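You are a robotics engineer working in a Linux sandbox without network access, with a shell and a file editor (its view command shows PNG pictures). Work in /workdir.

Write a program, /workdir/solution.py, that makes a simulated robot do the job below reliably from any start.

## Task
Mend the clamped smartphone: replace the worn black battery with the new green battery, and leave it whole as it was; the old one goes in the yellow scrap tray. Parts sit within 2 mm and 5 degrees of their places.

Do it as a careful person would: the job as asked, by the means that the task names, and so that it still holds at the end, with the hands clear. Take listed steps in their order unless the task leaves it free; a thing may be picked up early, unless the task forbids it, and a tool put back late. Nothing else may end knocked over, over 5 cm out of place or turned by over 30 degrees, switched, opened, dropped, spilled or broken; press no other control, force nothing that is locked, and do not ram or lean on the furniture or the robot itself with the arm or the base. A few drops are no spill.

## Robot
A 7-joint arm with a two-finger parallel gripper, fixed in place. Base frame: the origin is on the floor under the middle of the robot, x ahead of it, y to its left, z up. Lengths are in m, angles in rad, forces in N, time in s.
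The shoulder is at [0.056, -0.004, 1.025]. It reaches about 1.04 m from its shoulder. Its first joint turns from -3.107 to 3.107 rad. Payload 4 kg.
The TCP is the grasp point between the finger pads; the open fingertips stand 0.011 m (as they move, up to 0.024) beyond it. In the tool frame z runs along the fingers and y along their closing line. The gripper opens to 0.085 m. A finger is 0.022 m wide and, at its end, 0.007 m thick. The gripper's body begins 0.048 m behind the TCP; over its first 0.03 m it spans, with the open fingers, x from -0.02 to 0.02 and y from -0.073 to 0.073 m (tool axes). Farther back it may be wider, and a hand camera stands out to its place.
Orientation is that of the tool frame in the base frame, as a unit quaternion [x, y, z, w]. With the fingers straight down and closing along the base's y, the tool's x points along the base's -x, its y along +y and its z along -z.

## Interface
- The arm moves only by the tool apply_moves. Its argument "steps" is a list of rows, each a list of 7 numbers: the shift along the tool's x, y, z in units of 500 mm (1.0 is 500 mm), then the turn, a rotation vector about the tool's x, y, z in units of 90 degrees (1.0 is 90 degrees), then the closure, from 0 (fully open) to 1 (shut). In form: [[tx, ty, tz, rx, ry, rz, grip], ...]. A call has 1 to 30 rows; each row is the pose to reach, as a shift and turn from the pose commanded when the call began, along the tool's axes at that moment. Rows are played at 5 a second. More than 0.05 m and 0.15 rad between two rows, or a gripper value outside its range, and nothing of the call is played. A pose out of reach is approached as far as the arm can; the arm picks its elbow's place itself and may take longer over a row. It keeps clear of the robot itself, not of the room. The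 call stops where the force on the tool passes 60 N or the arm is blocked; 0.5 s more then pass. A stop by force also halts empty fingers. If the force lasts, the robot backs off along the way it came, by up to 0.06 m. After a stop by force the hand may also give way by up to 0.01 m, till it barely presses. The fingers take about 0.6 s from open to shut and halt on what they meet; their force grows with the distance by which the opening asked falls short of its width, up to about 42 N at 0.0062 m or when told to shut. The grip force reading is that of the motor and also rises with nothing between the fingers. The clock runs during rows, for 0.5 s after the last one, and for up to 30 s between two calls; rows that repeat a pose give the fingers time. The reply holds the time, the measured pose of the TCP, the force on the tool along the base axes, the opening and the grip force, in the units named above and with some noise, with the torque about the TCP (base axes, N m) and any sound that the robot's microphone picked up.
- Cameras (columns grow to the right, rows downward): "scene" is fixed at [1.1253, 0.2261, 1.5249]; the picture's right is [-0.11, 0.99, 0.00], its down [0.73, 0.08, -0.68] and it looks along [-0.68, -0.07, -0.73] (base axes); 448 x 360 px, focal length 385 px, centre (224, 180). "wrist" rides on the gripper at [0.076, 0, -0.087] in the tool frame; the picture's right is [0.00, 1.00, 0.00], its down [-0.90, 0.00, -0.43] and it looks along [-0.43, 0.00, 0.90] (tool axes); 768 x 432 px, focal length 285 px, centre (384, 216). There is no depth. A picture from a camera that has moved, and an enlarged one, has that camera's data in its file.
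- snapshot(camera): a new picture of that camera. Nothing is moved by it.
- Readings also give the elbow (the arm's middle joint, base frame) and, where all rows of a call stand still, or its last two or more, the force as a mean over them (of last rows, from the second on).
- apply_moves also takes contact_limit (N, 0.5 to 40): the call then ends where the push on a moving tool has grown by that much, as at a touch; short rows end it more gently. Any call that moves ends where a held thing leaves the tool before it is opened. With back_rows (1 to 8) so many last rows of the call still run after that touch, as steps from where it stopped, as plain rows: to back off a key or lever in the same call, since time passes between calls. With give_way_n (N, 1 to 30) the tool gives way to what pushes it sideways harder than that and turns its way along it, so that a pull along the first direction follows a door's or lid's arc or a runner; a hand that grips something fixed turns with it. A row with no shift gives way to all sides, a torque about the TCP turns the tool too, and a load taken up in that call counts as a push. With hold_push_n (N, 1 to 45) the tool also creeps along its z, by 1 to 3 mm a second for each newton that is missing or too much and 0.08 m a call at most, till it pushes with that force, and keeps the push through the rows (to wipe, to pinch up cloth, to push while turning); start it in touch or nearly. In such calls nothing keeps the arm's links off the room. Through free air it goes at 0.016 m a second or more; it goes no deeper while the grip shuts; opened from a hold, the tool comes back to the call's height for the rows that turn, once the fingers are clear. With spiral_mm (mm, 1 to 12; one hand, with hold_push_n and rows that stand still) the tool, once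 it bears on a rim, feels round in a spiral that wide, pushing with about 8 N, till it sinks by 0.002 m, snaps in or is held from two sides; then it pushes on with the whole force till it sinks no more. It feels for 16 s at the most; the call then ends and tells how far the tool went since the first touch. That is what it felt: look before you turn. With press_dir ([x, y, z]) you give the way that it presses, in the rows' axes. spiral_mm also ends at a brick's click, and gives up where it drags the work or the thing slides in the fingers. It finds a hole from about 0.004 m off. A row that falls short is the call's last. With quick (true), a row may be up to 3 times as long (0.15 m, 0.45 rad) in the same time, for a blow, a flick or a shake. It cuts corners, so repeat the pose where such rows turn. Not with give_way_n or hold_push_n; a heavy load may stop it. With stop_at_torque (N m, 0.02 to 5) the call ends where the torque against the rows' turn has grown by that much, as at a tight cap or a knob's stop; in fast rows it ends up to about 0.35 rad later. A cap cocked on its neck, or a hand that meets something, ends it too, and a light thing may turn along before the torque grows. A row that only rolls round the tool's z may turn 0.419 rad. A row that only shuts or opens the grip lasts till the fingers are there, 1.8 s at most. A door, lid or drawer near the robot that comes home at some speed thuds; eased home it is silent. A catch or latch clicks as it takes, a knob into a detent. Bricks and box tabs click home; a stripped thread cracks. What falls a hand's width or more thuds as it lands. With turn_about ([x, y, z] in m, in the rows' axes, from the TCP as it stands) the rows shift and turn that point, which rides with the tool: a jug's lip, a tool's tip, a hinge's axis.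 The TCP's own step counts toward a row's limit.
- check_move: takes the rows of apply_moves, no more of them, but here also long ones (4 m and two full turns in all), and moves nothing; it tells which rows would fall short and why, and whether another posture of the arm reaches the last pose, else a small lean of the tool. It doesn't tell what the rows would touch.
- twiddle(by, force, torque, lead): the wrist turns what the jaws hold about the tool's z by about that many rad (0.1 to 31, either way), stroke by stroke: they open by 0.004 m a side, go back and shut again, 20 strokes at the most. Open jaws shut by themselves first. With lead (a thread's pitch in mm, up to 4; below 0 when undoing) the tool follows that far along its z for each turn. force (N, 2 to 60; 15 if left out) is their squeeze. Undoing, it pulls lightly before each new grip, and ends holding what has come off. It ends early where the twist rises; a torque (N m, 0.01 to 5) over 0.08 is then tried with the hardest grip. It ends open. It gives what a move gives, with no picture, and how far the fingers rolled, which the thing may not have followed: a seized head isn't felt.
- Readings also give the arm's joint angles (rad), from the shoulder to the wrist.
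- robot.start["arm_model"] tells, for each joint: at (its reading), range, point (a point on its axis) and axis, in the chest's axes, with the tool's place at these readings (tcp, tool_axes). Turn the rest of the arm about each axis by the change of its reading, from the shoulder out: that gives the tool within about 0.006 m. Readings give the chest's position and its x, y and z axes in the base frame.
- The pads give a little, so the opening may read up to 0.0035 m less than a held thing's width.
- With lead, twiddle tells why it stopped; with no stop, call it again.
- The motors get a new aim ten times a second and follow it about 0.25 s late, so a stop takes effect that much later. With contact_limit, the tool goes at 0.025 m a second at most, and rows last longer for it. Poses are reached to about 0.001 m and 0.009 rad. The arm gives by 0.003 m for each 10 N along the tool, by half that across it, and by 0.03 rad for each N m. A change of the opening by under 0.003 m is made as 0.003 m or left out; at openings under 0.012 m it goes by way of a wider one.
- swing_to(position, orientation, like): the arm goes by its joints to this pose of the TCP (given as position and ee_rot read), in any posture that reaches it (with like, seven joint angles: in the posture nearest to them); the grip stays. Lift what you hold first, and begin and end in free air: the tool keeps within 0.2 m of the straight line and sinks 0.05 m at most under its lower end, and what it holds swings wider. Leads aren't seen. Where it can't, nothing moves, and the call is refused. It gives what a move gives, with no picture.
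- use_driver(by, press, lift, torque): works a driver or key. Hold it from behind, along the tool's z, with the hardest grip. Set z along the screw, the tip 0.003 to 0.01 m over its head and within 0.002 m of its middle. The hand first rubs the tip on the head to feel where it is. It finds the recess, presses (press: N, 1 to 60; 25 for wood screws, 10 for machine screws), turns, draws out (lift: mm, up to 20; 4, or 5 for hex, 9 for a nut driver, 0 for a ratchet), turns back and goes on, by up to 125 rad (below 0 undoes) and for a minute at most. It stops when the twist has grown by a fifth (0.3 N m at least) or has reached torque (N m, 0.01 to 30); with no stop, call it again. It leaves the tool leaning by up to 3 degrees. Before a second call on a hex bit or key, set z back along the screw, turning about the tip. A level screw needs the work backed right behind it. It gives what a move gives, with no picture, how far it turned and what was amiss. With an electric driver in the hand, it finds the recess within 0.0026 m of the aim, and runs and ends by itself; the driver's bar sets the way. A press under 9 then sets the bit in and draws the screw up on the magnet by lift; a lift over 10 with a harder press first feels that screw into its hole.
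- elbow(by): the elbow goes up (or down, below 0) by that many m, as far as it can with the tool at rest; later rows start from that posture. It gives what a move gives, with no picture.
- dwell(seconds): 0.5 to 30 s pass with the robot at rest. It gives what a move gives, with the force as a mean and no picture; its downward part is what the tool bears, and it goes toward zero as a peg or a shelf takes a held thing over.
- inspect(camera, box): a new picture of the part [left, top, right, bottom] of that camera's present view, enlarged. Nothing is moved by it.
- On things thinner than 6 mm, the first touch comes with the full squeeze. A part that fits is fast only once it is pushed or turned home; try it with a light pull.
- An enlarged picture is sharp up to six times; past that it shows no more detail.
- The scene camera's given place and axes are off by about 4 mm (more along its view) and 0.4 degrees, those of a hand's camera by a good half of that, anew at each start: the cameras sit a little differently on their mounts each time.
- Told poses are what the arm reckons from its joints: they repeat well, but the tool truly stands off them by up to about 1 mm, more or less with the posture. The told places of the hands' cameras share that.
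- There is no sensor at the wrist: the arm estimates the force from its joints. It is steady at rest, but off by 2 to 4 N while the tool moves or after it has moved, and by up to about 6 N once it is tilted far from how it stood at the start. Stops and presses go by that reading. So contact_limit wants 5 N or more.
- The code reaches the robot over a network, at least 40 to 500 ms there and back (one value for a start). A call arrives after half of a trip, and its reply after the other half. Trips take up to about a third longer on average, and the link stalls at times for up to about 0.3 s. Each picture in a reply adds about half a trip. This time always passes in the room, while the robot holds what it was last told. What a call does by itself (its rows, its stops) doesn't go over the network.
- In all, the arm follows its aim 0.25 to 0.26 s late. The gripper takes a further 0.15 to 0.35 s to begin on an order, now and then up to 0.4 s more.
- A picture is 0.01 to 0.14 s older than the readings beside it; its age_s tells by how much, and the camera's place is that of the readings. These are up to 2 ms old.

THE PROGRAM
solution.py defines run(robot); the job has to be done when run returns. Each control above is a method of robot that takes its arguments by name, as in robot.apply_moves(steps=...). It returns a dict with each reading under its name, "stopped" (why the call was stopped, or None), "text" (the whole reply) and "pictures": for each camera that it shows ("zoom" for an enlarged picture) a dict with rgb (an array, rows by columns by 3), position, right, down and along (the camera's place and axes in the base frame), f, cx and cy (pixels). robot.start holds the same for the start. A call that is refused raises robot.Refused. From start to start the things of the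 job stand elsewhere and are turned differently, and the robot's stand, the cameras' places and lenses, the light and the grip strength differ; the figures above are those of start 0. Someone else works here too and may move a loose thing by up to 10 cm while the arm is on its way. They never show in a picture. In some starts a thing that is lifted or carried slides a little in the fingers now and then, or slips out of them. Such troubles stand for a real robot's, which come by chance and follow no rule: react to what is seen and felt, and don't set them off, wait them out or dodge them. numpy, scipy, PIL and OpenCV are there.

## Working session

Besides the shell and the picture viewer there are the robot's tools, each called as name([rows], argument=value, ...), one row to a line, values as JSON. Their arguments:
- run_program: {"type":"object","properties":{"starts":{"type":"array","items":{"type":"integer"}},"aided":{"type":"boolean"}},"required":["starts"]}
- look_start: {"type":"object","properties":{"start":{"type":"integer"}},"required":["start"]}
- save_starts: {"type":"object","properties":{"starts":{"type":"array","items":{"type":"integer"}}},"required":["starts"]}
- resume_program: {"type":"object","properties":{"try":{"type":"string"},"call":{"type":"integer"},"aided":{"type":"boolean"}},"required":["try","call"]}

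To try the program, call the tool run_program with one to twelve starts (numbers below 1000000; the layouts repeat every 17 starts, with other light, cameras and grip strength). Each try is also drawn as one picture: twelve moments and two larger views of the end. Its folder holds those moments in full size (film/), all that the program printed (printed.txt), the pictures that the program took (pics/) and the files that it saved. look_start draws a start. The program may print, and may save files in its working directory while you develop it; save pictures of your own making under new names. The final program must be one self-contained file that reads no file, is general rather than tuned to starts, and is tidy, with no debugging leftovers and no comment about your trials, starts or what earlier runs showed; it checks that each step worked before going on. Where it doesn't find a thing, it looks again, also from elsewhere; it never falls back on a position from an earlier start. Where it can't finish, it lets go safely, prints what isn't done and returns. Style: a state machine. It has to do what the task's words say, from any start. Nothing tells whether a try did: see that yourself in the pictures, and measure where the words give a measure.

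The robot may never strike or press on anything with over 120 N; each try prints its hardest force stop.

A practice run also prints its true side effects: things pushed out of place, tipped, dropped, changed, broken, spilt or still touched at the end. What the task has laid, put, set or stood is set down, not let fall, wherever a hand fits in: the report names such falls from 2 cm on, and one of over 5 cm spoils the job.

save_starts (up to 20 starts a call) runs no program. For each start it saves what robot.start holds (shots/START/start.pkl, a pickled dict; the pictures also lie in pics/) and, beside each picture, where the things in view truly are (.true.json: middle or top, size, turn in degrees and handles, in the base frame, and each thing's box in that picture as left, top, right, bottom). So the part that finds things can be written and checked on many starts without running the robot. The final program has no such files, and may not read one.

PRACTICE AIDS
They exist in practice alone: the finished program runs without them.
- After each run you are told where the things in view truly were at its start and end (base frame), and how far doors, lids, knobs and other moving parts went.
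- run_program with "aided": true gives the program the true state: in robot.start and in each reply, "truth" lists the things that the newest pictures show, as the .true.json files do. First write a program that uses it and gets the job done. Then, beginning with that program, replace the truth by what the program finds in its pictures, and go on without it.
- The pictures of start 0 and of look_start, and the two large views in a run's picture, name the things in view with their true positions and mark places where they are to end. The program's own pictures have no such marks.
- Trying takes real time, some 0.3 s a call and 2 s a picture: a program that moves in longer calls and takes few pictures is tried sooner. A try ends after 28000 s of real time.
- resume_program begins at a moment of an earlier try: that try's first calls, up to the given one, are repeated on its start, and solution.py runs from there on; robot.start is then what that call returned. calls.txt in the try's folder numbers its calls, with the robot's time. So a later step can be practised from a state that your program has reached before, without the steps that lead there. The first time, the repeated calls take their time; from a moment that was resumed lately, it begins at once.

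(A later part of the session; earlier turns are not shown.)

View /tmp/a.png

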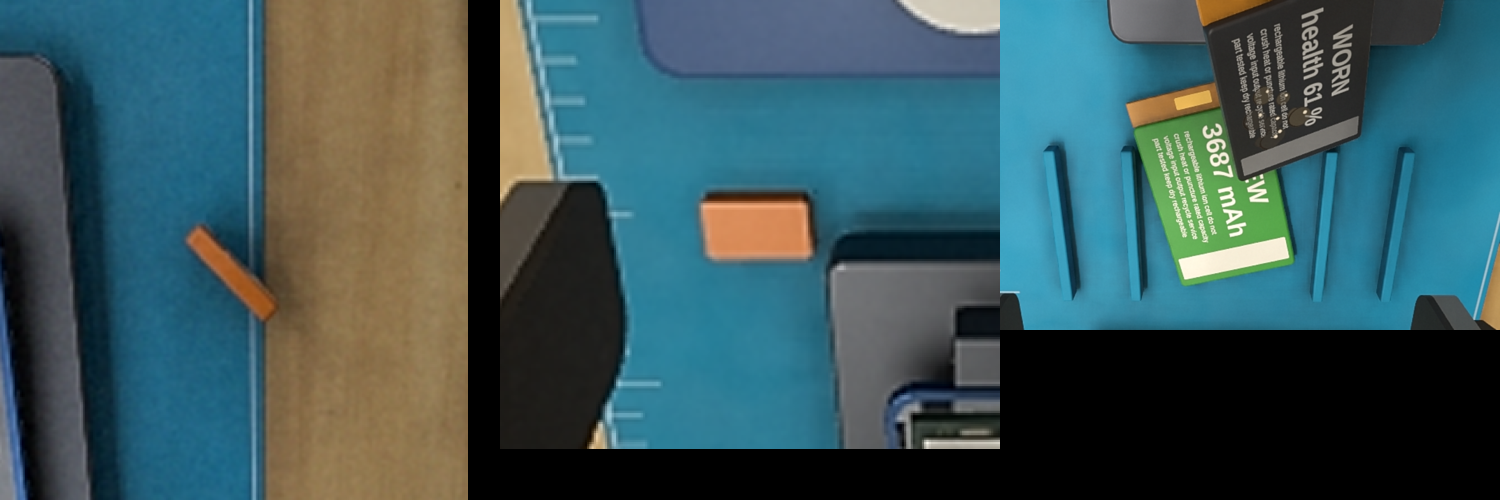

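```bash
cd /workdir; ls; wc -l src/*; cat src/a_geometry.py src/b_models.py
```

```text
build.sh
dev
pics
runs
shots
solution.py
src
start0
   71 src/a_geometry.py
  111 src/b_models.py
  207 src/c_vision.py
  195 src/d_arm.py
  122 src/e_grasp.py
  457 src/f_job.py
 1163 total
"""Replace the battery of a clamped smartphone.

Cover, coil plate and connector come off and are laid aside, the worn battery goes to the scrap
tray, then the new battery and the three parts are pressed home in the reverse order.

Lengths are in mm and poses are 4x4 matrices in the base frame, unless a name says otherwise.
"""
from copy import copy
from dataclasses import dataclass, field
from enum import Enum, auto
from itertools import product
from typing import NamedTuple

import cv2
import numpy as np
from scipy.spatial.transform import Rotation

UP = np.array([0.0, 0.0, 1.0])


# ---------------------------------------------------------------- geometry

def pose(position=(0, 0, 0), turn=(0, 0, 0)):
    matrix = np.eye(4)
    matrix[:3, :3] = Rotation.from_rotvec(np.array(turn, float)).as_matrix()
    matrix[:3, 3] = position
    return matrix


def flat(x, y, z, yaw=0.0):
    return pose((x, y, z), (0, 0, yaw))


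def moved(matrix, shift):
    return pose(shift) @ matrix


def apply(matrix, points):
    return np.asarray(points, float) @ matrix[:3, :3].T + matrix[:3, 3]


def between(a, b):
    """Pose b as seen from pose a."""
    return np.linalg.solve(a, b)


def turn_of(matrix):
    return Rotation.from_matrix(matrix[:3, :3]).as_rotvec()


def yaw_of(matrix):
    return np.arctan2(matrix[1, 0], matrix[0, 0])


def tilt_of(matrix):
    return np.arccos(min(1.0, abs(matrix[2, 2])))


def wrap(angle):
    return (angle + np.pi) % (2 * np.pi) - np.pi


def ramp(value, low, high):
    return np.clip((value - low) / (high - low), 0, 1)


def fingertip(width):
    """How far the fingertips stand beyond the TCP at this opening (four-bar linkage)."""
    link = 57.15
    return 10.2 + link * (np.sqrt(1 - (width / 2 / link - 0.087) ** 2) - 0.755)


# ---------------------------------------------------------------- shapes of the things

@dataclass(frozen=True)
class Patch:
    """A rounded rectangle of one colour. Its sides keep that colour down to `foot` (None: no clear edge)."""
    colour: str
    x: float
    y: float
    length: float
    width: float
    radius: float
    top: float
    foot: float

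    def distance(self, x, y):
        """Signed distance from the outline, negative inside."""
        dx = np.abs(x - self.x) - self.length / 2 + self.radius
        dy = np.abs(y - self.y) - self.width / 2 + self.radius
        outside = np.hypot(np.maximum(dx, 0), np.maximum(dy, 0))
        return outside + np.minimum(np.maximum(dx, dy), 0) - self.radius

    def outline(self, count):
        """Evenly spaced points of the outline, and their outward normals."""
        angle = np.linspace(0, 2 * np.pi, 360, endpoint=False) + np.pi / 360
        ray = np.stack([np.cos(angle), np.sin(angle)], 1)
        core = np.array([self.length, self.width]) / 2 - self.radius
        line = np.sign(ray) * core + self.radius * ray
        line = np.vstack([line, line[:1]])
        run = np.r_[0, np.cumsum(np.linalg.norm(np.diff(line, axis=0), axis=1))]
        at = (np.arange(count) + 0.5) * run[-1] / count
        points = np.stack([np.interp(at, run, line[:, k]) for k in (0, 1)], 1)
        normals = points - np.clip(points, -core, core)
        return points + (self.x, self.y), normals / np.linalg.norm(normals, axis=1, keepdims=True)


def disc(colour, x, y, diameter, top):
    return Patch(colour, x, y, diameter, diameter, diameter / 2, top, top)


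def block(x0, x1, y0, y1, top):
    return Patch('plain', (x0 + x1) / 2, (y0 + y1) / 2, x1 - x0, y1 - y0, 0.1, top, 0)


@dataclass(frozen=True, eq=False)
class Thing:
    """A thing's own frame lies under its middle; x runs along the phone when it is seated."""
    name: str
    size: tuple
    patches: tuple
    symmetric: bool = False     # looks the same after half a turn
    seat: tuple = None          # its place in the station's frame
    hold: tuple = None          # best x of the fingers, and height of their tips
    leeway: tuple = None        # how far both may be off when it is put into the phone
    handle: int = 0             # the patch that the fingers close on
    ways: tuple = (0, 1, 2, 3)  # quarter turns of the hand with which it can be gripped
    snaps: bool = True          # is heard going home; otherwise it only sinks to its floor

    def corners(self):
        return np.array(list(product((-0.5, 0.5), (-0.5, 0.5), (0, 1)))) * self.size

    def underside(self, margin):
        """A grid of points under the thing and `margin` around it."""
        x, y = (np.linspace(-1, 1, 30) * (side / 2 + margin) for side in self.size[:2])
        return np.array(list(product(x, y, [0])))


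def battery(name, colour):
    patches = (Patch(colour, 4, 0, 63.3, 43.75, 2.1, 4.4, 1.3), Patch('orange', -32, 0, 7.7, 43.8, 0.3, 2.5, 0),
               Patch('light', 27.7, 0, 9.1, 40, 0.3, 5, 5))
    return Thing(name, (72, 44, 5), patches, seat=(17, 0, 24), hold=(0, 0.7), leeway=(7, 1.5),
                 ways=(0, 2), snaps=False)


COVER = Thing('back cover', (147, 72, 21),
              (Patch('blue', 0, 0, 146.6, 71.2, 8.4, 7.9, None), disc('light', 4, 0, 35.6, 21),
               disc('dark', -57.9, 16.9, 11.7, 12.2), disc('dark', -43.9, 16.9, 11.7, 12.2)),
              seat=(0, 0, 24), hold=(4, 11.5), leeway=(8, 5), handle=1)
PLATE = Thing('coil plate', (78, 56, 3),
              (Patch('dark', 0, 0, 77.8, 55.8, 0.5, 3, 0.6), disc('orange', -6, 0, 44.05, 3.5),
               disc('plain', -6, 0, 19.45, 3.5)),
              seat=(29, 0, 29), hold=(0, -2), leeway=(12, 3))
CONNECTOR = Thing('connector', (16, 24, 4.4),
                  (Patch('orange', 0, 0, 16, 24, 1.8, 3.9, None), Patch('plain', 0, 0, 9, 16, 1.4, 4.25, 4.25)),
                  symmetric=True, seat=(-20.8, 0, 26.7), hold=(-3, 0.9), leeway=(3, 1.5))
WORN = battery('worn battery', 'dark')
FRESH = battery('new battery', 'green')
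TRAY = Thing('scrap tray', (85, 125, 20), (Patch('yellow', 0, 0, 85, 125, 7, 19.3, None),), symmetric=True)
TRAY_WALL, TRAY_FLOOR = 4.5, 4.0

# The repair station; its frame lies on the mat under the middle of the clamped phone.
RIB_TOP = 7
STATION = Thing('station', (635, 190, 34), (
    block(-310, 325, -105, 85, 0), block(-99, 99, -50, 50, 12), block(-72, 72, -36, 36, 24),      # mat, holder, phone
    block(-86, 86, -20, 20, 24), block(85, 104, -8, 8, 28),                                       # clamp
    block(-67, -19, -30, 30, 26.8), block(-65, -36, -27, -2, 30), block(-66, -38, 10, 24, 33),    # board
    block(52, 68, -30, 30, 29), *(block(59, 63, y - 2, y + 2, 34) for y in (-18, 18)),            # pegs
    *(block(x, x + 15, y - 1, y + 1, 27.5) for x in (-19, 37) for y in (-23.3, 23.3)),            # rails
    *(block(135, 195, y - 2, y + 2, RIB_TOP) for y in (-72, -46, 22, 48)),
    *(block(x - 2, x + 2, -85, 15, RIB_TOP) for x in (-278, -246))))

# Where parts can lie so that the fingers get round them again: x, y, z and yaw at the station.
ACROSS = -np.pi / 2
RESTS = {
    COVER: [(-180, -10, 0, ACROSS), (-200, -10, 0, ACROSS), (-160, -10, 0, ACROSS)],
    PLATE: [(-262, -35, RIB_TOP, ACROSS), (-269, -35, RIB_TOP, ACROSS), (165, -59, RIB_TOP, 0), (165, 35, RIB_TOP, 0)],
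    CONNECTOR: [(-121, 0, 0, 0), (-121, -65, 0, 0), (-121, 55, 0, 0), (0, -80, 0, 0)],
    FRESH: [(165, -59, RIB_TOP, 0), (165, 35, RIB_TOP, 0)],
    WORN: [(165, -59, RIB_TOP, 0), (165, 35, RIB_TOP, 0)],
}
```

```bash
cd /workdir; cat src/c_vision.py
```

```text
# ---------------------------------------------------------------- seeing

HUES = {'orange': (0, 14, 34, 44, 0.35, 0.55), 'yellow': (24, 33, 54, 68, 0.45, 0.6),
        'green': (70, 95, 145, 170, 0.15, 0.35), 'blue': (203, 213, 240, 260, 0.12, 0.3)}


def likeness(rgb, colour):
    """How well each pixel fits a named colour, from 0 to 1."""
    hue, saturation, value = np.moveaxis(cv2.cvtColor(rgb, cv2.COLOR_RGB2HSV), -1, 0)
    saturation = saturation * value / (value + 15)
    if colour in HUES:
        a, b, c, d, pale, full = HUES[colour]
        return ramp(hue, a, b) * ramp(hue, d, c) * ramp(saturation, pale, full)
    plain, bright = ramp(saturation, 0.42, 0.2), ramp(np.log(value + 1), 3.5, 5.4)
    return plain * {'light': bright, 'dark': 1 - bright, 'plain': 1}[colour]


class View:
    """A picture with its camera. `mount` is the correction of the camera's told pose."""

    def __init__(self, picture, mount=None, tool=None, opening=0.0):
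        self.rgb = np.asarray(picture['rgb'], np.float32)
        self.focal = picture['f']
        self.centre = np.array([picture['cx'], picture['cy']])
        axes = np.stack([picture[key] for key in ('right', 'down', 'along')], 1)
        self.told = pose(1000 * np.array(picture['position']), Rotation.from_matrix(axes).as_rotvec())
        self.camera = self.told if mount is None else self.told @ mount
        self.tool, self.opening = tool, opening

    def project(self, points):
        local = apply(np.linalg.inv(self.camera), points)
        return self.centre + self.focal * local[..., :2] / np.maximum(local[..., 2:], 1)

    def pixel_size(self, point):
        return max(apply(np.linalg.inv(self.camera), point)[2], 1) / self.focal

    def sample(self, points, spacing):
        """Colours at a grid of points, smoothed to suit their spacing."""
        blur = 0.4 * spacing / self.pixel_size(points.reshape(-1, 3).mean(0))
        rgb = cv2.GaussianBlur(self.rgb, (0, 0), blur) if blur > 0.5 else self.rgb
        pixels = (self.project(points) - 0.5).astype(np.float32)
        return cv2.remap(rgb, pixels, None, cv2.INTER_LINEAR, borderMode=cv2.BORDER_REPLICATE)

    def shows(self, points):
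        """Which points are in the picture and not behind the hand."""
        pixels = self.project(points)
        seen = ((pixels > 2) & (pixels < np.array(self.rgb.shape[1::-1]) - 2)).all(-1)
        if self.tool is None:
            return seen
        to_tool = np.linalg.inv(self.tool)
        eye = apply(to_tool, self.camera[:3, 3])
        ray = apply(to_tool, points) - eye
        for x in (13, 0, -13):
            share = np.minimum((eye[0] - x) / np.maximum(-ray[..., 0], 1e-6), 1)
            px, py, pz = np.moveaxis(eye + share[..., None] * ray, -1, 0)
            span = self.opening / 2 + 10 + 1.1 * (fingertip(self.opening) - pz)
            finger = (pz < fingertip(self.opening) + 2) & (abs(py) > self.opening / 2 - 1.5) & (abs(py) < span)
            seen &= ~((px < 13.5) & (finger | (pz < -32)))
        return seen


def candidates(thing, view, centre, reach, count):
    """Likely poses of a thing lying level at the height of `centre`, within `reach` of it."""
    cell = max(0.9, max(thing.size) / 55)
    half = np.hypot(*thing.size[:2]) / 2 + 4 * cell
    axis = np.arange(-round((reach + half) / cell), round((reach + half) / cell) + 1) * cell
    grid = np.stack([*np.meshgrid(axis, axis), np.zeros((len(axis),) * 2)], -1) + centre
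    maps = []
    for patch in thing.patches:
        points = grid + UP * patch.top
        maps.append((likeness(view.sample(points, cell), patch.colour) * view.shows(points)).astype(np.float32))
    margin = round(half / cell)
    kx, ky = np.meshgrid(*[np.arange(-margin, margin + 1) * cell] * 2)
    found = []
    for yaw in np.radians(np.arange(0, 360, 7.5)):
        x, y = kx * np.cos(yaw) + ky * np.sin(yaw), ky * np.cos(yaw) - kx * np.sin(yaw)
        distances = [patch.distance(x, y) for patch in thing.patches]
        score = 1.0
        for k, distance in enumerate(distances):
            inside = (distance < 0) & np.all([later > 0 for later in distances[k + 1:]], axis=0)
            around = (distance > 0) & (distance < 3 * cell)
            kernel = (inside / inside.sum() - 0.6 * around / around.sum()).astype(np.float32)
            score = score * (0.05 + np.maximum(cv2.matchTemplate(maps[k], kernel, cv2.TM_CCORR), 0))
        row, column = np.unravel_index(score.argmax(), score.shape)
        found.append((score.max() ** (1 / len(maps)), flat(*grid[row + margin, column + margin], yaw)))
    best = []
    for score, place in sorted(found, key=lambda entry: -entry[0]):
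        if score > 0.25 and not any(alike(place, other, 10, 0.2) for other in best):
            best.append(place)
    return best[:count]


def alike(a, b, distance, angle):
    gap = between(a, b)
    return np.linalg.norm(gap[:3, 3]) < distance and np.linalg.norm(turn_of(gap)) < angle


def edge_strength(profiles, colour, side):
    """How clearly a colour ends at each place of these profiles, judged from `side` samples each way."""
    def halves(values):
        windows = np.lib.stride_tricks.sliding_window_view(values, 2 * side + 1, 1)
        return windows[..., :side].mean(-1), windows[..., -side:].mean(-1)

    match, value = likeness(profiles, colour), profiles.max(-1) + 1
    if colour in HUES:      # a deep shadow beside a thing takes on its hue
        match *= ramp(value / ((value * match).max(1, keepdims=True) + 1), 0.3, 0.55)
    inner, outer = halves(match)
    if colour != 'dark':
        return inner - outer
    contrast = abs(np.subtract(*halves(np.log(profiles + 10)))).max(-1)     # dark also ends on other greys
    return np.maximum(inner - outer, 0.6 * ramp(inner, 0.1, 0.35) * np.tanh(4 * contrast))


def find_edges(thing, place, view, reach):
    """Search across each outline of a thing at `place` for the edge of its colour.

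    Gives the model points, the planes through the camera that hold the edges found (in the
    camera's axes), each point's share of its outline, and the number of outlines in view.
    """
    side, steps = 3, 8
    step = max(reach / steps, 0.7 * view.pixel_size(place[:3, 3]))
    offsets = np.arange(-steps - side, steps + side + 1) * step
    middle = offsets[side:-side]
    preference = (1 - 0.3 * (middle / middle[-1]) ** 2) * (abs(middle) < reach + step)
    eye = apply(np.linalg.inv(place), view.camera[:3, 3])
    points, planes, shares, shown = [], [], [], 0
    for patch in thing.patches:
        xy, normal = patch.outline(int(14 + (patch.length + patch.width) / 2))
        facing = ((eye[:2] - xy) * normal).sum(1) > 0
        point = np.c_[xy, np.where(facing, patch.foot or 0, patch.top)]
        across = np.c_[normal, np.zeros(len(xy))] @ place[:3, :3].T
        along = np.cross(place[:3, 2], across)
        line = apply(place, point)[:, None] + offsets[:, None] * across[:, None]
        strip = view.sample(np.concatenate([line + shift * along[:, None] for shift in (-0.6, 0, 0.6)], 1), step)
        profiles = strip.reshape(len(xy), 3, -1, 3).mean(1)
        strength = edge_strength(profiles, patch.colour, side)
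        rows, best = np.arange(len(xy)), (strength * preference).argmax(1)
        colours = profiles[rows[:, None], best[:, None] + np.arange(2 * side + 1)]
        contrast = colours[:, 0] - colours[:, -1]
        share = np.einsum('nkc,nc->nk', colours - colours[:, -1:], contrast)
        share = np.clip(share / ((contrast ** 2).sum(1, keepdims=True) + 1e-6), 0, 1)
        edge = line[rows, best] + ((share.sum(1) - 0.5) * step)[:, None] * across
        plane = np.cross(edge - view.camera[:3, 3], along) @ view.camera[:3, :3]
        seen = view.shows(apply(place, point)) & view.shows(edge) & ~(facing & (patch.foot is None))
        good = seen & (strength[rows, best] > 0.2)
        points.append(point[good])
        planes.append(plane[good] / np.linalg.norm(plane[good], axis=1, keepdims=True))
        shares.append(np.full(good.sum(), 1 / max(seen.sum(), len(xy) / 3)))
        shown += min(1, 3 * seen.mean())
    return np.vstack(points), np.vstack(planes), np.concatenate(shares), shown


class Fit(NamedTuple):
    place: np.ndarray
    quality: float      # the share of the outlines in view that was matched
    mount: np.ndarray   # the correction of the camera's mount


def fit(thing, guess, views, slack, reach=4.0, mount_slack=None, sightings=None):
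    """Fit a thing's outlines to the views, starting from `guess`, or from its pose in each (`sightings`).

    `slack` is how far the pose may be off in each of its six ways (mm, rad). With `mount_slack`
    the camera's mount is fitted too. Each view but the last may be a little off its told place.
    """
    spread = np.array([*slack, *[0.3] * (3 * len(views) - 3), *(mount_slack or ())], float)
    state = np.zeros(len(spread))
    views = [copy(view) for view in views]
    told = [view.camera for view in views]

    def unpack(x):
        mount = pose(x[-6:-3], x[-3:]) if mount_slack else np.eye(4)
        shifts = [*x[6:3 + 3 * len(views)].reshape(-1, 3), np.zeros(3)]
        return guess @ pose(x[:3], x[3:6]), [moved(camera @ mount, shift) for camera, shift in zip(told, shifts)], mount

    def misfit(x):
        place, cameras, _ = unpack(x)
        return np.concatenate([(apply(between(camera, place), points) * planes).sum(1)
                               for camera, (points, planes, *_) in zip(cameras, edges)])

    for scope in (reach, reach, reach / 2, 1.5, 1.0, 0.8):
        places, sightings = sightings or [unpack(state)[0]] * len(views), None
        edges = [find_edges(thing, place, view, scope) for place, view in zip(places, views)]
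        for _ in range(4):
            error = misfit(state)
            slope = np.stack([(misfit(state + 1e-4 * unit) - error) / 1e-4 for unit in np.eye(len(state))], 1)
            weight = 4 / (1 + (error / (0.3 * scope)) ** 2) ** 2
            normal = slope.T @ (weight[:, None] * slope) + np.diag(spread ** -2)
            state -= np.linalg.solve(normal, slope.T @ (weight * error) + state / spread ** 2)
        for view, camera in zip(views, unpack(state)[1]):
            view.camera = camera
    blur = max(0.4, 0.6 * views[0].pixel_size(guess[:3, 3]))
    matched = np.concatenate([shares for _, _, shares, _ in edges])[abs(misfit(state)) < blur].sum()
    quality = matched / max(0.8 * len(thing.patches), sum(shown for *_, shown in edges))
    place, _, mount = unpack(state)
    return Fit(place, quality, mount)


def best_fit(thing, guesses, views, slack, enough=0.93):
    """The best fit from any of the guesses, or the first one that is good enough."""
    best = Fit(None, 0.0, None)
    for guess in guesses:
        rough = fit(thing, guess, views[-1:], slack, 5)
        best = max(best, fit(thing, rough.place, views, slack, 3), key=lambda result: result.quality)
        if best.quality > enough:
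            break
    return best
```

```bash
cd /workdir; cat src/d_arm.py src/e_grasp.py
```

```text
# ---------------------------------------------------------------- moving

FULL_OPENING = 85.0
SQUEEZE = 8.0                       # opening asked below a thing's width for the full grip force
TOUCH = 6.0                         # N
DOWN = pose(turn=(0, np.pi, 0))     # the tool over a thing: fingers down, closing across it


class Mishap(Exception):
    """A step went wrong; the job can go on after a new look."""


class Arm:
    """Moves the tool to poses in the base frame."""

    def __init__(self, robot):
        self.robot, self.reply = robot, robot.start
        self.aim, self.opening = self.tool, FULL_OPENING
        self.held_width = None
        self.sounds = ''
        model = robot.start['arm_model']
        points = 1000 * np.array(model['point'])
        self.shoulder = points[1] + 1000 * np.array(robot.start['chest position'])
        self.span = np.linalg.norm(np.diff(points[[1, 3, 5]], axis=0), axis=1).sum()
        self.hand_length = np.linalg.norm(1000 * np.array(model['tcp']) - points[5])

    @property
    def tool(self):
        return pose(1000 * np.array(self.reply['position']), Rotation.from_quat(self.reply['ee_rot']).as_rotvec())

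    @property
    def width(self):
        return 1000 * self.reply['width']

    @property
    def force(self):
        return np.array(self.reply['contact_force'])

    def holding(self):
        return self.held_width is not None and self.width > self.held_width - SQUEEZE / 2

    def overreach(self, target):
        """How far the wrist would lie outside the arm's reach (below 0: inside)."""
        return np.linalg.norm(apply(target, (0, 0, -self.hand_length)) - self.shoulder) - self.span + 10

    def leaned(self, target):
        """`target`, leaned outward about the TCP as far as is needed to reach it."""
        axis = np.cross(target[:3, 3] - self.shoulder, UP)
        for _ in range(40):
            if self.overreach(target) < 0:
                break
            target = target @ pose(turn=0.01 * axis / np.linalg.norm(axis) @ target[:3, :3])
        return target

    def swing(self, target):
        """The turn about the vertical that leads to `target`, and the last joint's angle there."""
        def bearing(tool):
            x, y = tool[:2, 3] - self.shoulder[:2]
            return np.arctan2(y, x)
        now = self.reply['joint angles'][6]
        carried = wrap(bearing(target) - bearing(self.aim))
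        then = wrap(now + yaw_of(target) - yaw_of(self.aim) - carried)
        return then - now + carried, then

    def reaches(self, target):
        return self.overreach(target) < 0 and abs(self.swing(target)[1]) < 2.7

    def play(self, poses, **options):
        """Run one call through these poses. False if it ended short of the last one."""
        steps = [between(self.aim, target) for target in poses]
        closure = float(np.clip(1 - self.opening / FULL_OPENING, 0, 1))
        rows = [[*map(float, step[:3, 3] / 500), *map(float, turn_of(step) / (np.pi / 2)), closure] for step in steps]
        self.reply = self.robot.apply_moves(steps=rows, **options)
        text, stop = self.reply['text'], self.reply['stopped'] or ''
        self.sounds += ' '.join(line for line in text.splitlines() if line.startswith('heard'))
        if 'out of reach' in text:
            self.aim = self.tool
            raise Mishap('a place is out of reach')
        if "row's line" in text:
            line = poses[-1][:3, 3] - self.aim[:3, 3]
            got = (self.tool[:3, 3] - self.aim[:3, 3]) @ line / max(line @ line, 1e-9)
            self.aim = moved(self.aim, got * line)
        else:
            self.aim = self.tool if stop else poses[-1]
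            error = between(self.aim, self.tool)
            if np.linalg.norm(error[:3, 3]) < 2 and len(poses) > 1 and not options:
                self.aim = self.aim @ pose(0.3 * error[:3, 3], 0.3 * turn_of(error))     # the reckoning drifts
        if self.held_width and not self.holding():
            raise Mishap('it slipped out of the fingers')
        if stop and 'left the tool' not in stop and 'contact_limit' not in options:
            raise Mishap('the hand met something')
        return not stop

    def path(self, start, target, count):
        """`count` poses along the straight way, turning the way that the last joint allows."""
        swing = self.swing(target)[0]
        rest = turn_of(between(pose(turn=swing * UP) @ start, target))
        poses = []
        for share in np.arange(1, count + 1) / count:
            poses.append(pose(turn=share * swing * UP) @ start @ pose(turn=share * rest))
            poses[-1][:3, 3] = (1 - share) * start[:3, 3] + share * target[:3, 3]
        return poses

    def move(self, target, stride=40.0, touch=False):
        """Go straight to `target`. With `touch`, stop at a contact and give False."""
        options = {'contact_limit': TOUCH} if touch else {}
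        target = self.leaned(target)
        for _ in range(12):
            turn = abs(self.swing(target)[0]) + np.arccos(min(1, self.aim[:3, 2] @ target[:3, 2]))
            count = int(max(np.linalg.norm(target[:3, 3] - self.aim[:3, 3]) / stride, turn / 0.13)) + 1
            poses = self.path(self.aim, target, count)[:min(30, int(1.8 * count / max(turn, 0.01)))]
            if self.play(poses, **options):
                if len(poses) == count:
                    return True
            elif 'left the tool' not in self.reply['stopped']:
                return False
        raise Mishap('the arm does not get there')

    def shift(self, vector, **options):
        return self.move(moved(self.aim, vector), **options)

    def travel(self, target, height, stride=40.0):
        """Go to `target` with the TCP no lower than `height` on the way."""
        if self.aim[2, 3] < height - 2:
            self.shift(UP * (height - self.aim[2, 3]), stride=stride)
        self.move(moved(target, UP * max(0, height - target[2, 3])), stride)
        if target[2, 3] < height:
            self.move(target, stride)

    def set_opening(self, opening):
        self.opening = float(np.clip(opening, 0, FULL_OPENING))
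        self.play([self.aim])

    def level(self, height):
        """Bring the TCP to a height more exactly than one move does, unless something bears it up."""
        for _ in range(5):
            error = height - self.tool[2, 3]
            borne = self.tool[2, 3] - self.aim[2, 3]
            if borne > 1.8:
                self.shift(UP * borne)
            if borne > 1.8 or abs(error) < 0.3:
                break
            self.shift(UP * 0.8 * error)

    def lower(self, target, overshoot):
        """Come down onto `target` by touch. Gives how far above it the tool stopped."""
        for _ in range(4):
            before = self.tool[2, 3]
            free = self.move(moved(target, -UP * overshoot), stride=2, touch=True)
            gap = self.tool[2, 3] - target[2, 3]
            if free or gap < 2.5 or before - self.tool[2, 3] < 1:    # an early touch has to be felt twice
                break
        if free and overshoot:
            self.shift(UP * (self.tool[2, 3] - self.aim[2, 3]))
        return gap

    def settle(self):
        self.reply = self.robot.dwell(seconds=0.5)

    def release(self, room):
        self.held_width = None
        self.set_opening(self.width + room)


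class Eyes:
    """Takes pictures, and keeps the correction of the hand camera's mount."""

    def __init__(self, robot, arm):
        self.robot, self.arm = robot, arm
        self.mount = np.eye(4)
        self.blank = robot.start['pictures']['wrist']
        self.in_tool = between(arm.tool, View(self.blank).told)

    def view(self, reply, name):
        return View(reply['pictures'][name], self.mount, self.arm.tool, self.arm.width)

    def wide(self):
        return self.view(self.robot.snapshot(camera='wrist'), 'wrist')

    def scene(self):
        return View(self.robot.snapshot(camera='scene')['pictures']['scene'])

    def close(self, thing, place, margin):
        """An enlarged picture of a thing and `margin` around it."""
        self.arm.settle()
        lens = View(self.blank)
        lens.camera = self.arm.tool @ self.in_tool @ self.mount
        pixels = lens.project(apply(place, thing.corners() + np.sign(thing.corners()) * (margin, margin, 0)))
        frame = np.array(lens.rgb.shape[1::-1])
        size = frame * np.clip((np.ptp(pixels, axis=0) / frame).max(), 1 / 6, 1)
        corner = np.clip((pixels.min(0) + pixels.max(0) - size) / 2, 0, frame - size)
        box = [int(round(value)) for value in (*corner, *(corner + size))]
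        return self.view(self.robot.inspect(camera='wrist', box=box), 'zoom')


# ---------------------------------------------------------------- choosing a grip

PAD_WIDTH = 22.0

# A finger's underside from its pad outward: distance from the pad's face, height over the tip, half width.
FINGER = ((0, 0, 12), (2.6, 0, 12), (5.2, 0, 12), (7.8, 0, 12), (10.4, 5.4, 12), (13, 5.4, 12), (14.5, 8.5, 12),
          (16, 11, 12), (18.5, 19, 14), (21, 24, 14), (24, 29, 14), (27, 33, 14), (30, 38, 14))


@dataclass
class Grasp:
    tool: np.ndarray
    width: float        # of the thing
    span: float         # the opening at which the fingers touch it; wider where they are twisted against it
    opening: float
    score: float = 0.0


def surface(thing, place, points):
    """Height of a thing's top over each point; far below where it isn't."""
    x, y, _ = apply(np.linalg.inv(place), np.c_[points[:, :2], np.full(len(points), place[2, 3])]).T
    top = np.max([np.where(patch.distance(x, y) < 0, patch.top, -1000) for patch in thing.patches], axis=0)
    if thing is TRAY:
        top = np.where(TRAY.patches[0].distance(x, y) < -TRAY_WALL, TRAY_FLOOR, top)
    return apply(place, np.c_[x, y, top])[:, 2]


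def terrain(station, places):
    """A function that gives the height of the station, or of what lies on it, under points."""
    def ground(points):
        heights = [surface(thing, place, points) + 1 for thing, place in places.items()]
        return np.max([np.maximum(surface(STATION, station, points), station[2, 3] - 2), *heights], axis=0)
    return ground


def finger_points(*openings):
    """The undersides of both fingers at these openings, in the tool's frame."""
    return np.array([(x * half, side * (opening / 2 + out), fingertip(opening) - height)
                     for opening, (out, height, half) in product(openings, FINGER)
                     for x, side in product(np.linspace(-1, 1, 11), (-1, 1))])


def plain_grasp(thing, place):
    """The grip with which a part goes into the phone and comes out of it."""
    width = thing.patches[thing.handle].width
    x, tip = thing.hold
    return Grasp(place @ pose((x, 0, tip + fingertip(width))) @ DOWN, width, width, width + 8)


def grasps(thing, place, ground, twists):
    """All grips on a loose thing for which the fingers find room over `ground`.

    They differ in the side that is gripped, the room left before closing, the place along that side,
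    the skew of the hand against a sloping thing, and its twist, with which only the pads' corners hold.
    """
    handle = thing.patches[thing.handle]
    top = thing.size[2]
    depth = top - thing.hold[1]
    for quarter, room, twist in product(thing.ways, (8, 5.5, 3.5), twists):
        across, along = (handle.length, handle.width) if quarter % 2 else (handle.width, handle.length)
        span = across / np.cos(twist) + PAD_WIDTH * np.tan(abs(twist))
        if span + room > FULL_OPENING - 1:
            continue
        fingers = finger_points(*np.linspace(across + 1, span + room, 3))
        base = place @ flat(handle.x, 0, 0, quarter * np.pi / 2)
        upright = flat(*base[:3, 3], yaw_of(base))
        slope = turn_of(between(upright, base))[0]
        skews = [skew for skew in (0, 0.05, 0.1, 0.2) if skew < abs(slope) - 0.03] + [abs(slope)]
        home = (thing.hold[0] - handle.x) * np.cos(quarter * np.pi / 2)
        sideways = along / 2 - 3 if thing.handle == 0 else 0
        for offset, skew in product({home, *np.linspace(-sideways, sideways, 25)}, skews):
            middle = base @ pose((offset, 0, top / 2))
            tool = upright @ pose(turn=(slope - np.sign(slope) * skew, 0, 0)) @ pose(turn=twist * UP) @ DOWN
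            tool[:3, 3] = middle[:3, 3]
            edges = apply(between(tool, middle), [(0, side * across / 2, top / 2) for side in (-1, 1)])[:, 2]
            tool = tool @ pose((0, 0, edges.max() + depth - fingertip(span)))
            points = apply(tool, fingers)
            lift = max(0, (ground(points) + 0.6 - points[:, 2]).max() / abs(tool[2, 2]))
            if depth - lift > min(2.7, top - 1):
                score = (min(depth - lift, 3.6) + 0.1 * room - 0.03 * abs(offset - home) - (0, 0.9, 1.2, 0.9)[quarter]
                         - 3 * skew - (1.2 if skew > 0.11 else 0) - 3 * abs(twist))
                yield Grasp(tool @ pose((0, 0, -lift)), across, span, span + room, score)


def plan_grasp(thing, place, ground, arm, failed=()):
    """The best grip on a loose thing, or None. Grips like the `failed` ones come last."""
    for twists, repeats in (((0,), 0), ((-0.12, 0.12, -0.24, 0.24), 0), ((0,), 1)):
        for grasp in sorted(grasps(thing, place, ground, twists), key=lambda grasp: -grasp.score):
            if arm.reaches(grasp.tool) and sum(alike(grasp.tool, tool, 9, 0.1) for tool in failed) <= repeats:
                return grasp
    return None


def plan_push(thing, place, ground, fixture, arm):
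    """A push with shut fingers that takes a hemmed-in thing to where it can be gripped.

    Gives the tool's pose at its beginning and its way, or None. `fixture` is the ground that can't yield.
    """
    fingers = finger_points(0)
    under = apply(place, thing.underside(-2))
    best, best_score = None, -np.inf
    for quarter, distance in product(range(4), (8, 13, 18, 24, 32, 45)):
        base = place @ flat(0, 0, 0, quarter * np.pi / 2)
        ahead = flat(0, 0, 0, yaw_of(base))[:3, 0]
        load = under + ahead * distance
        if (fixture(load) > load[:, 2] + 2.5).any():
            continue
        for aside, back in product((0, -9, 9, -15, 15), (8.5, 15)):
            tip = apply(base, (-thing.size[quarter % 2] / 2 - back, aside, 0))
            tool = flat(*tip + UP * fingertip(0), yaw_of(base) + np.pi / 2) @ DOWN
            way = ahead * (distance + back - 7)
            points = apply(tool, fingers)
            swept = np.vstack([points + share * way for share in np.linspace(0, 1, 5)])
            rise = max(0.3, (ground(swept) + 0.6 - swept[:, 2]).max())
            if rise < 2.4 and (surface(thing, place, points) < points[:, 2] + rise).all() and arm.reaches(tool):
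                grasp = plan_grasp(thing, moved(place, ahead * distance), ground, arm)
                score = (grasp.score if grasp else -5) - 0.02 * distance - (ground(load) > load[:, 2] + 2.5).any()
                if score > best_score:
                    best, best_score = (moved(tool, UP * rise), way), score
                break
    return best
```

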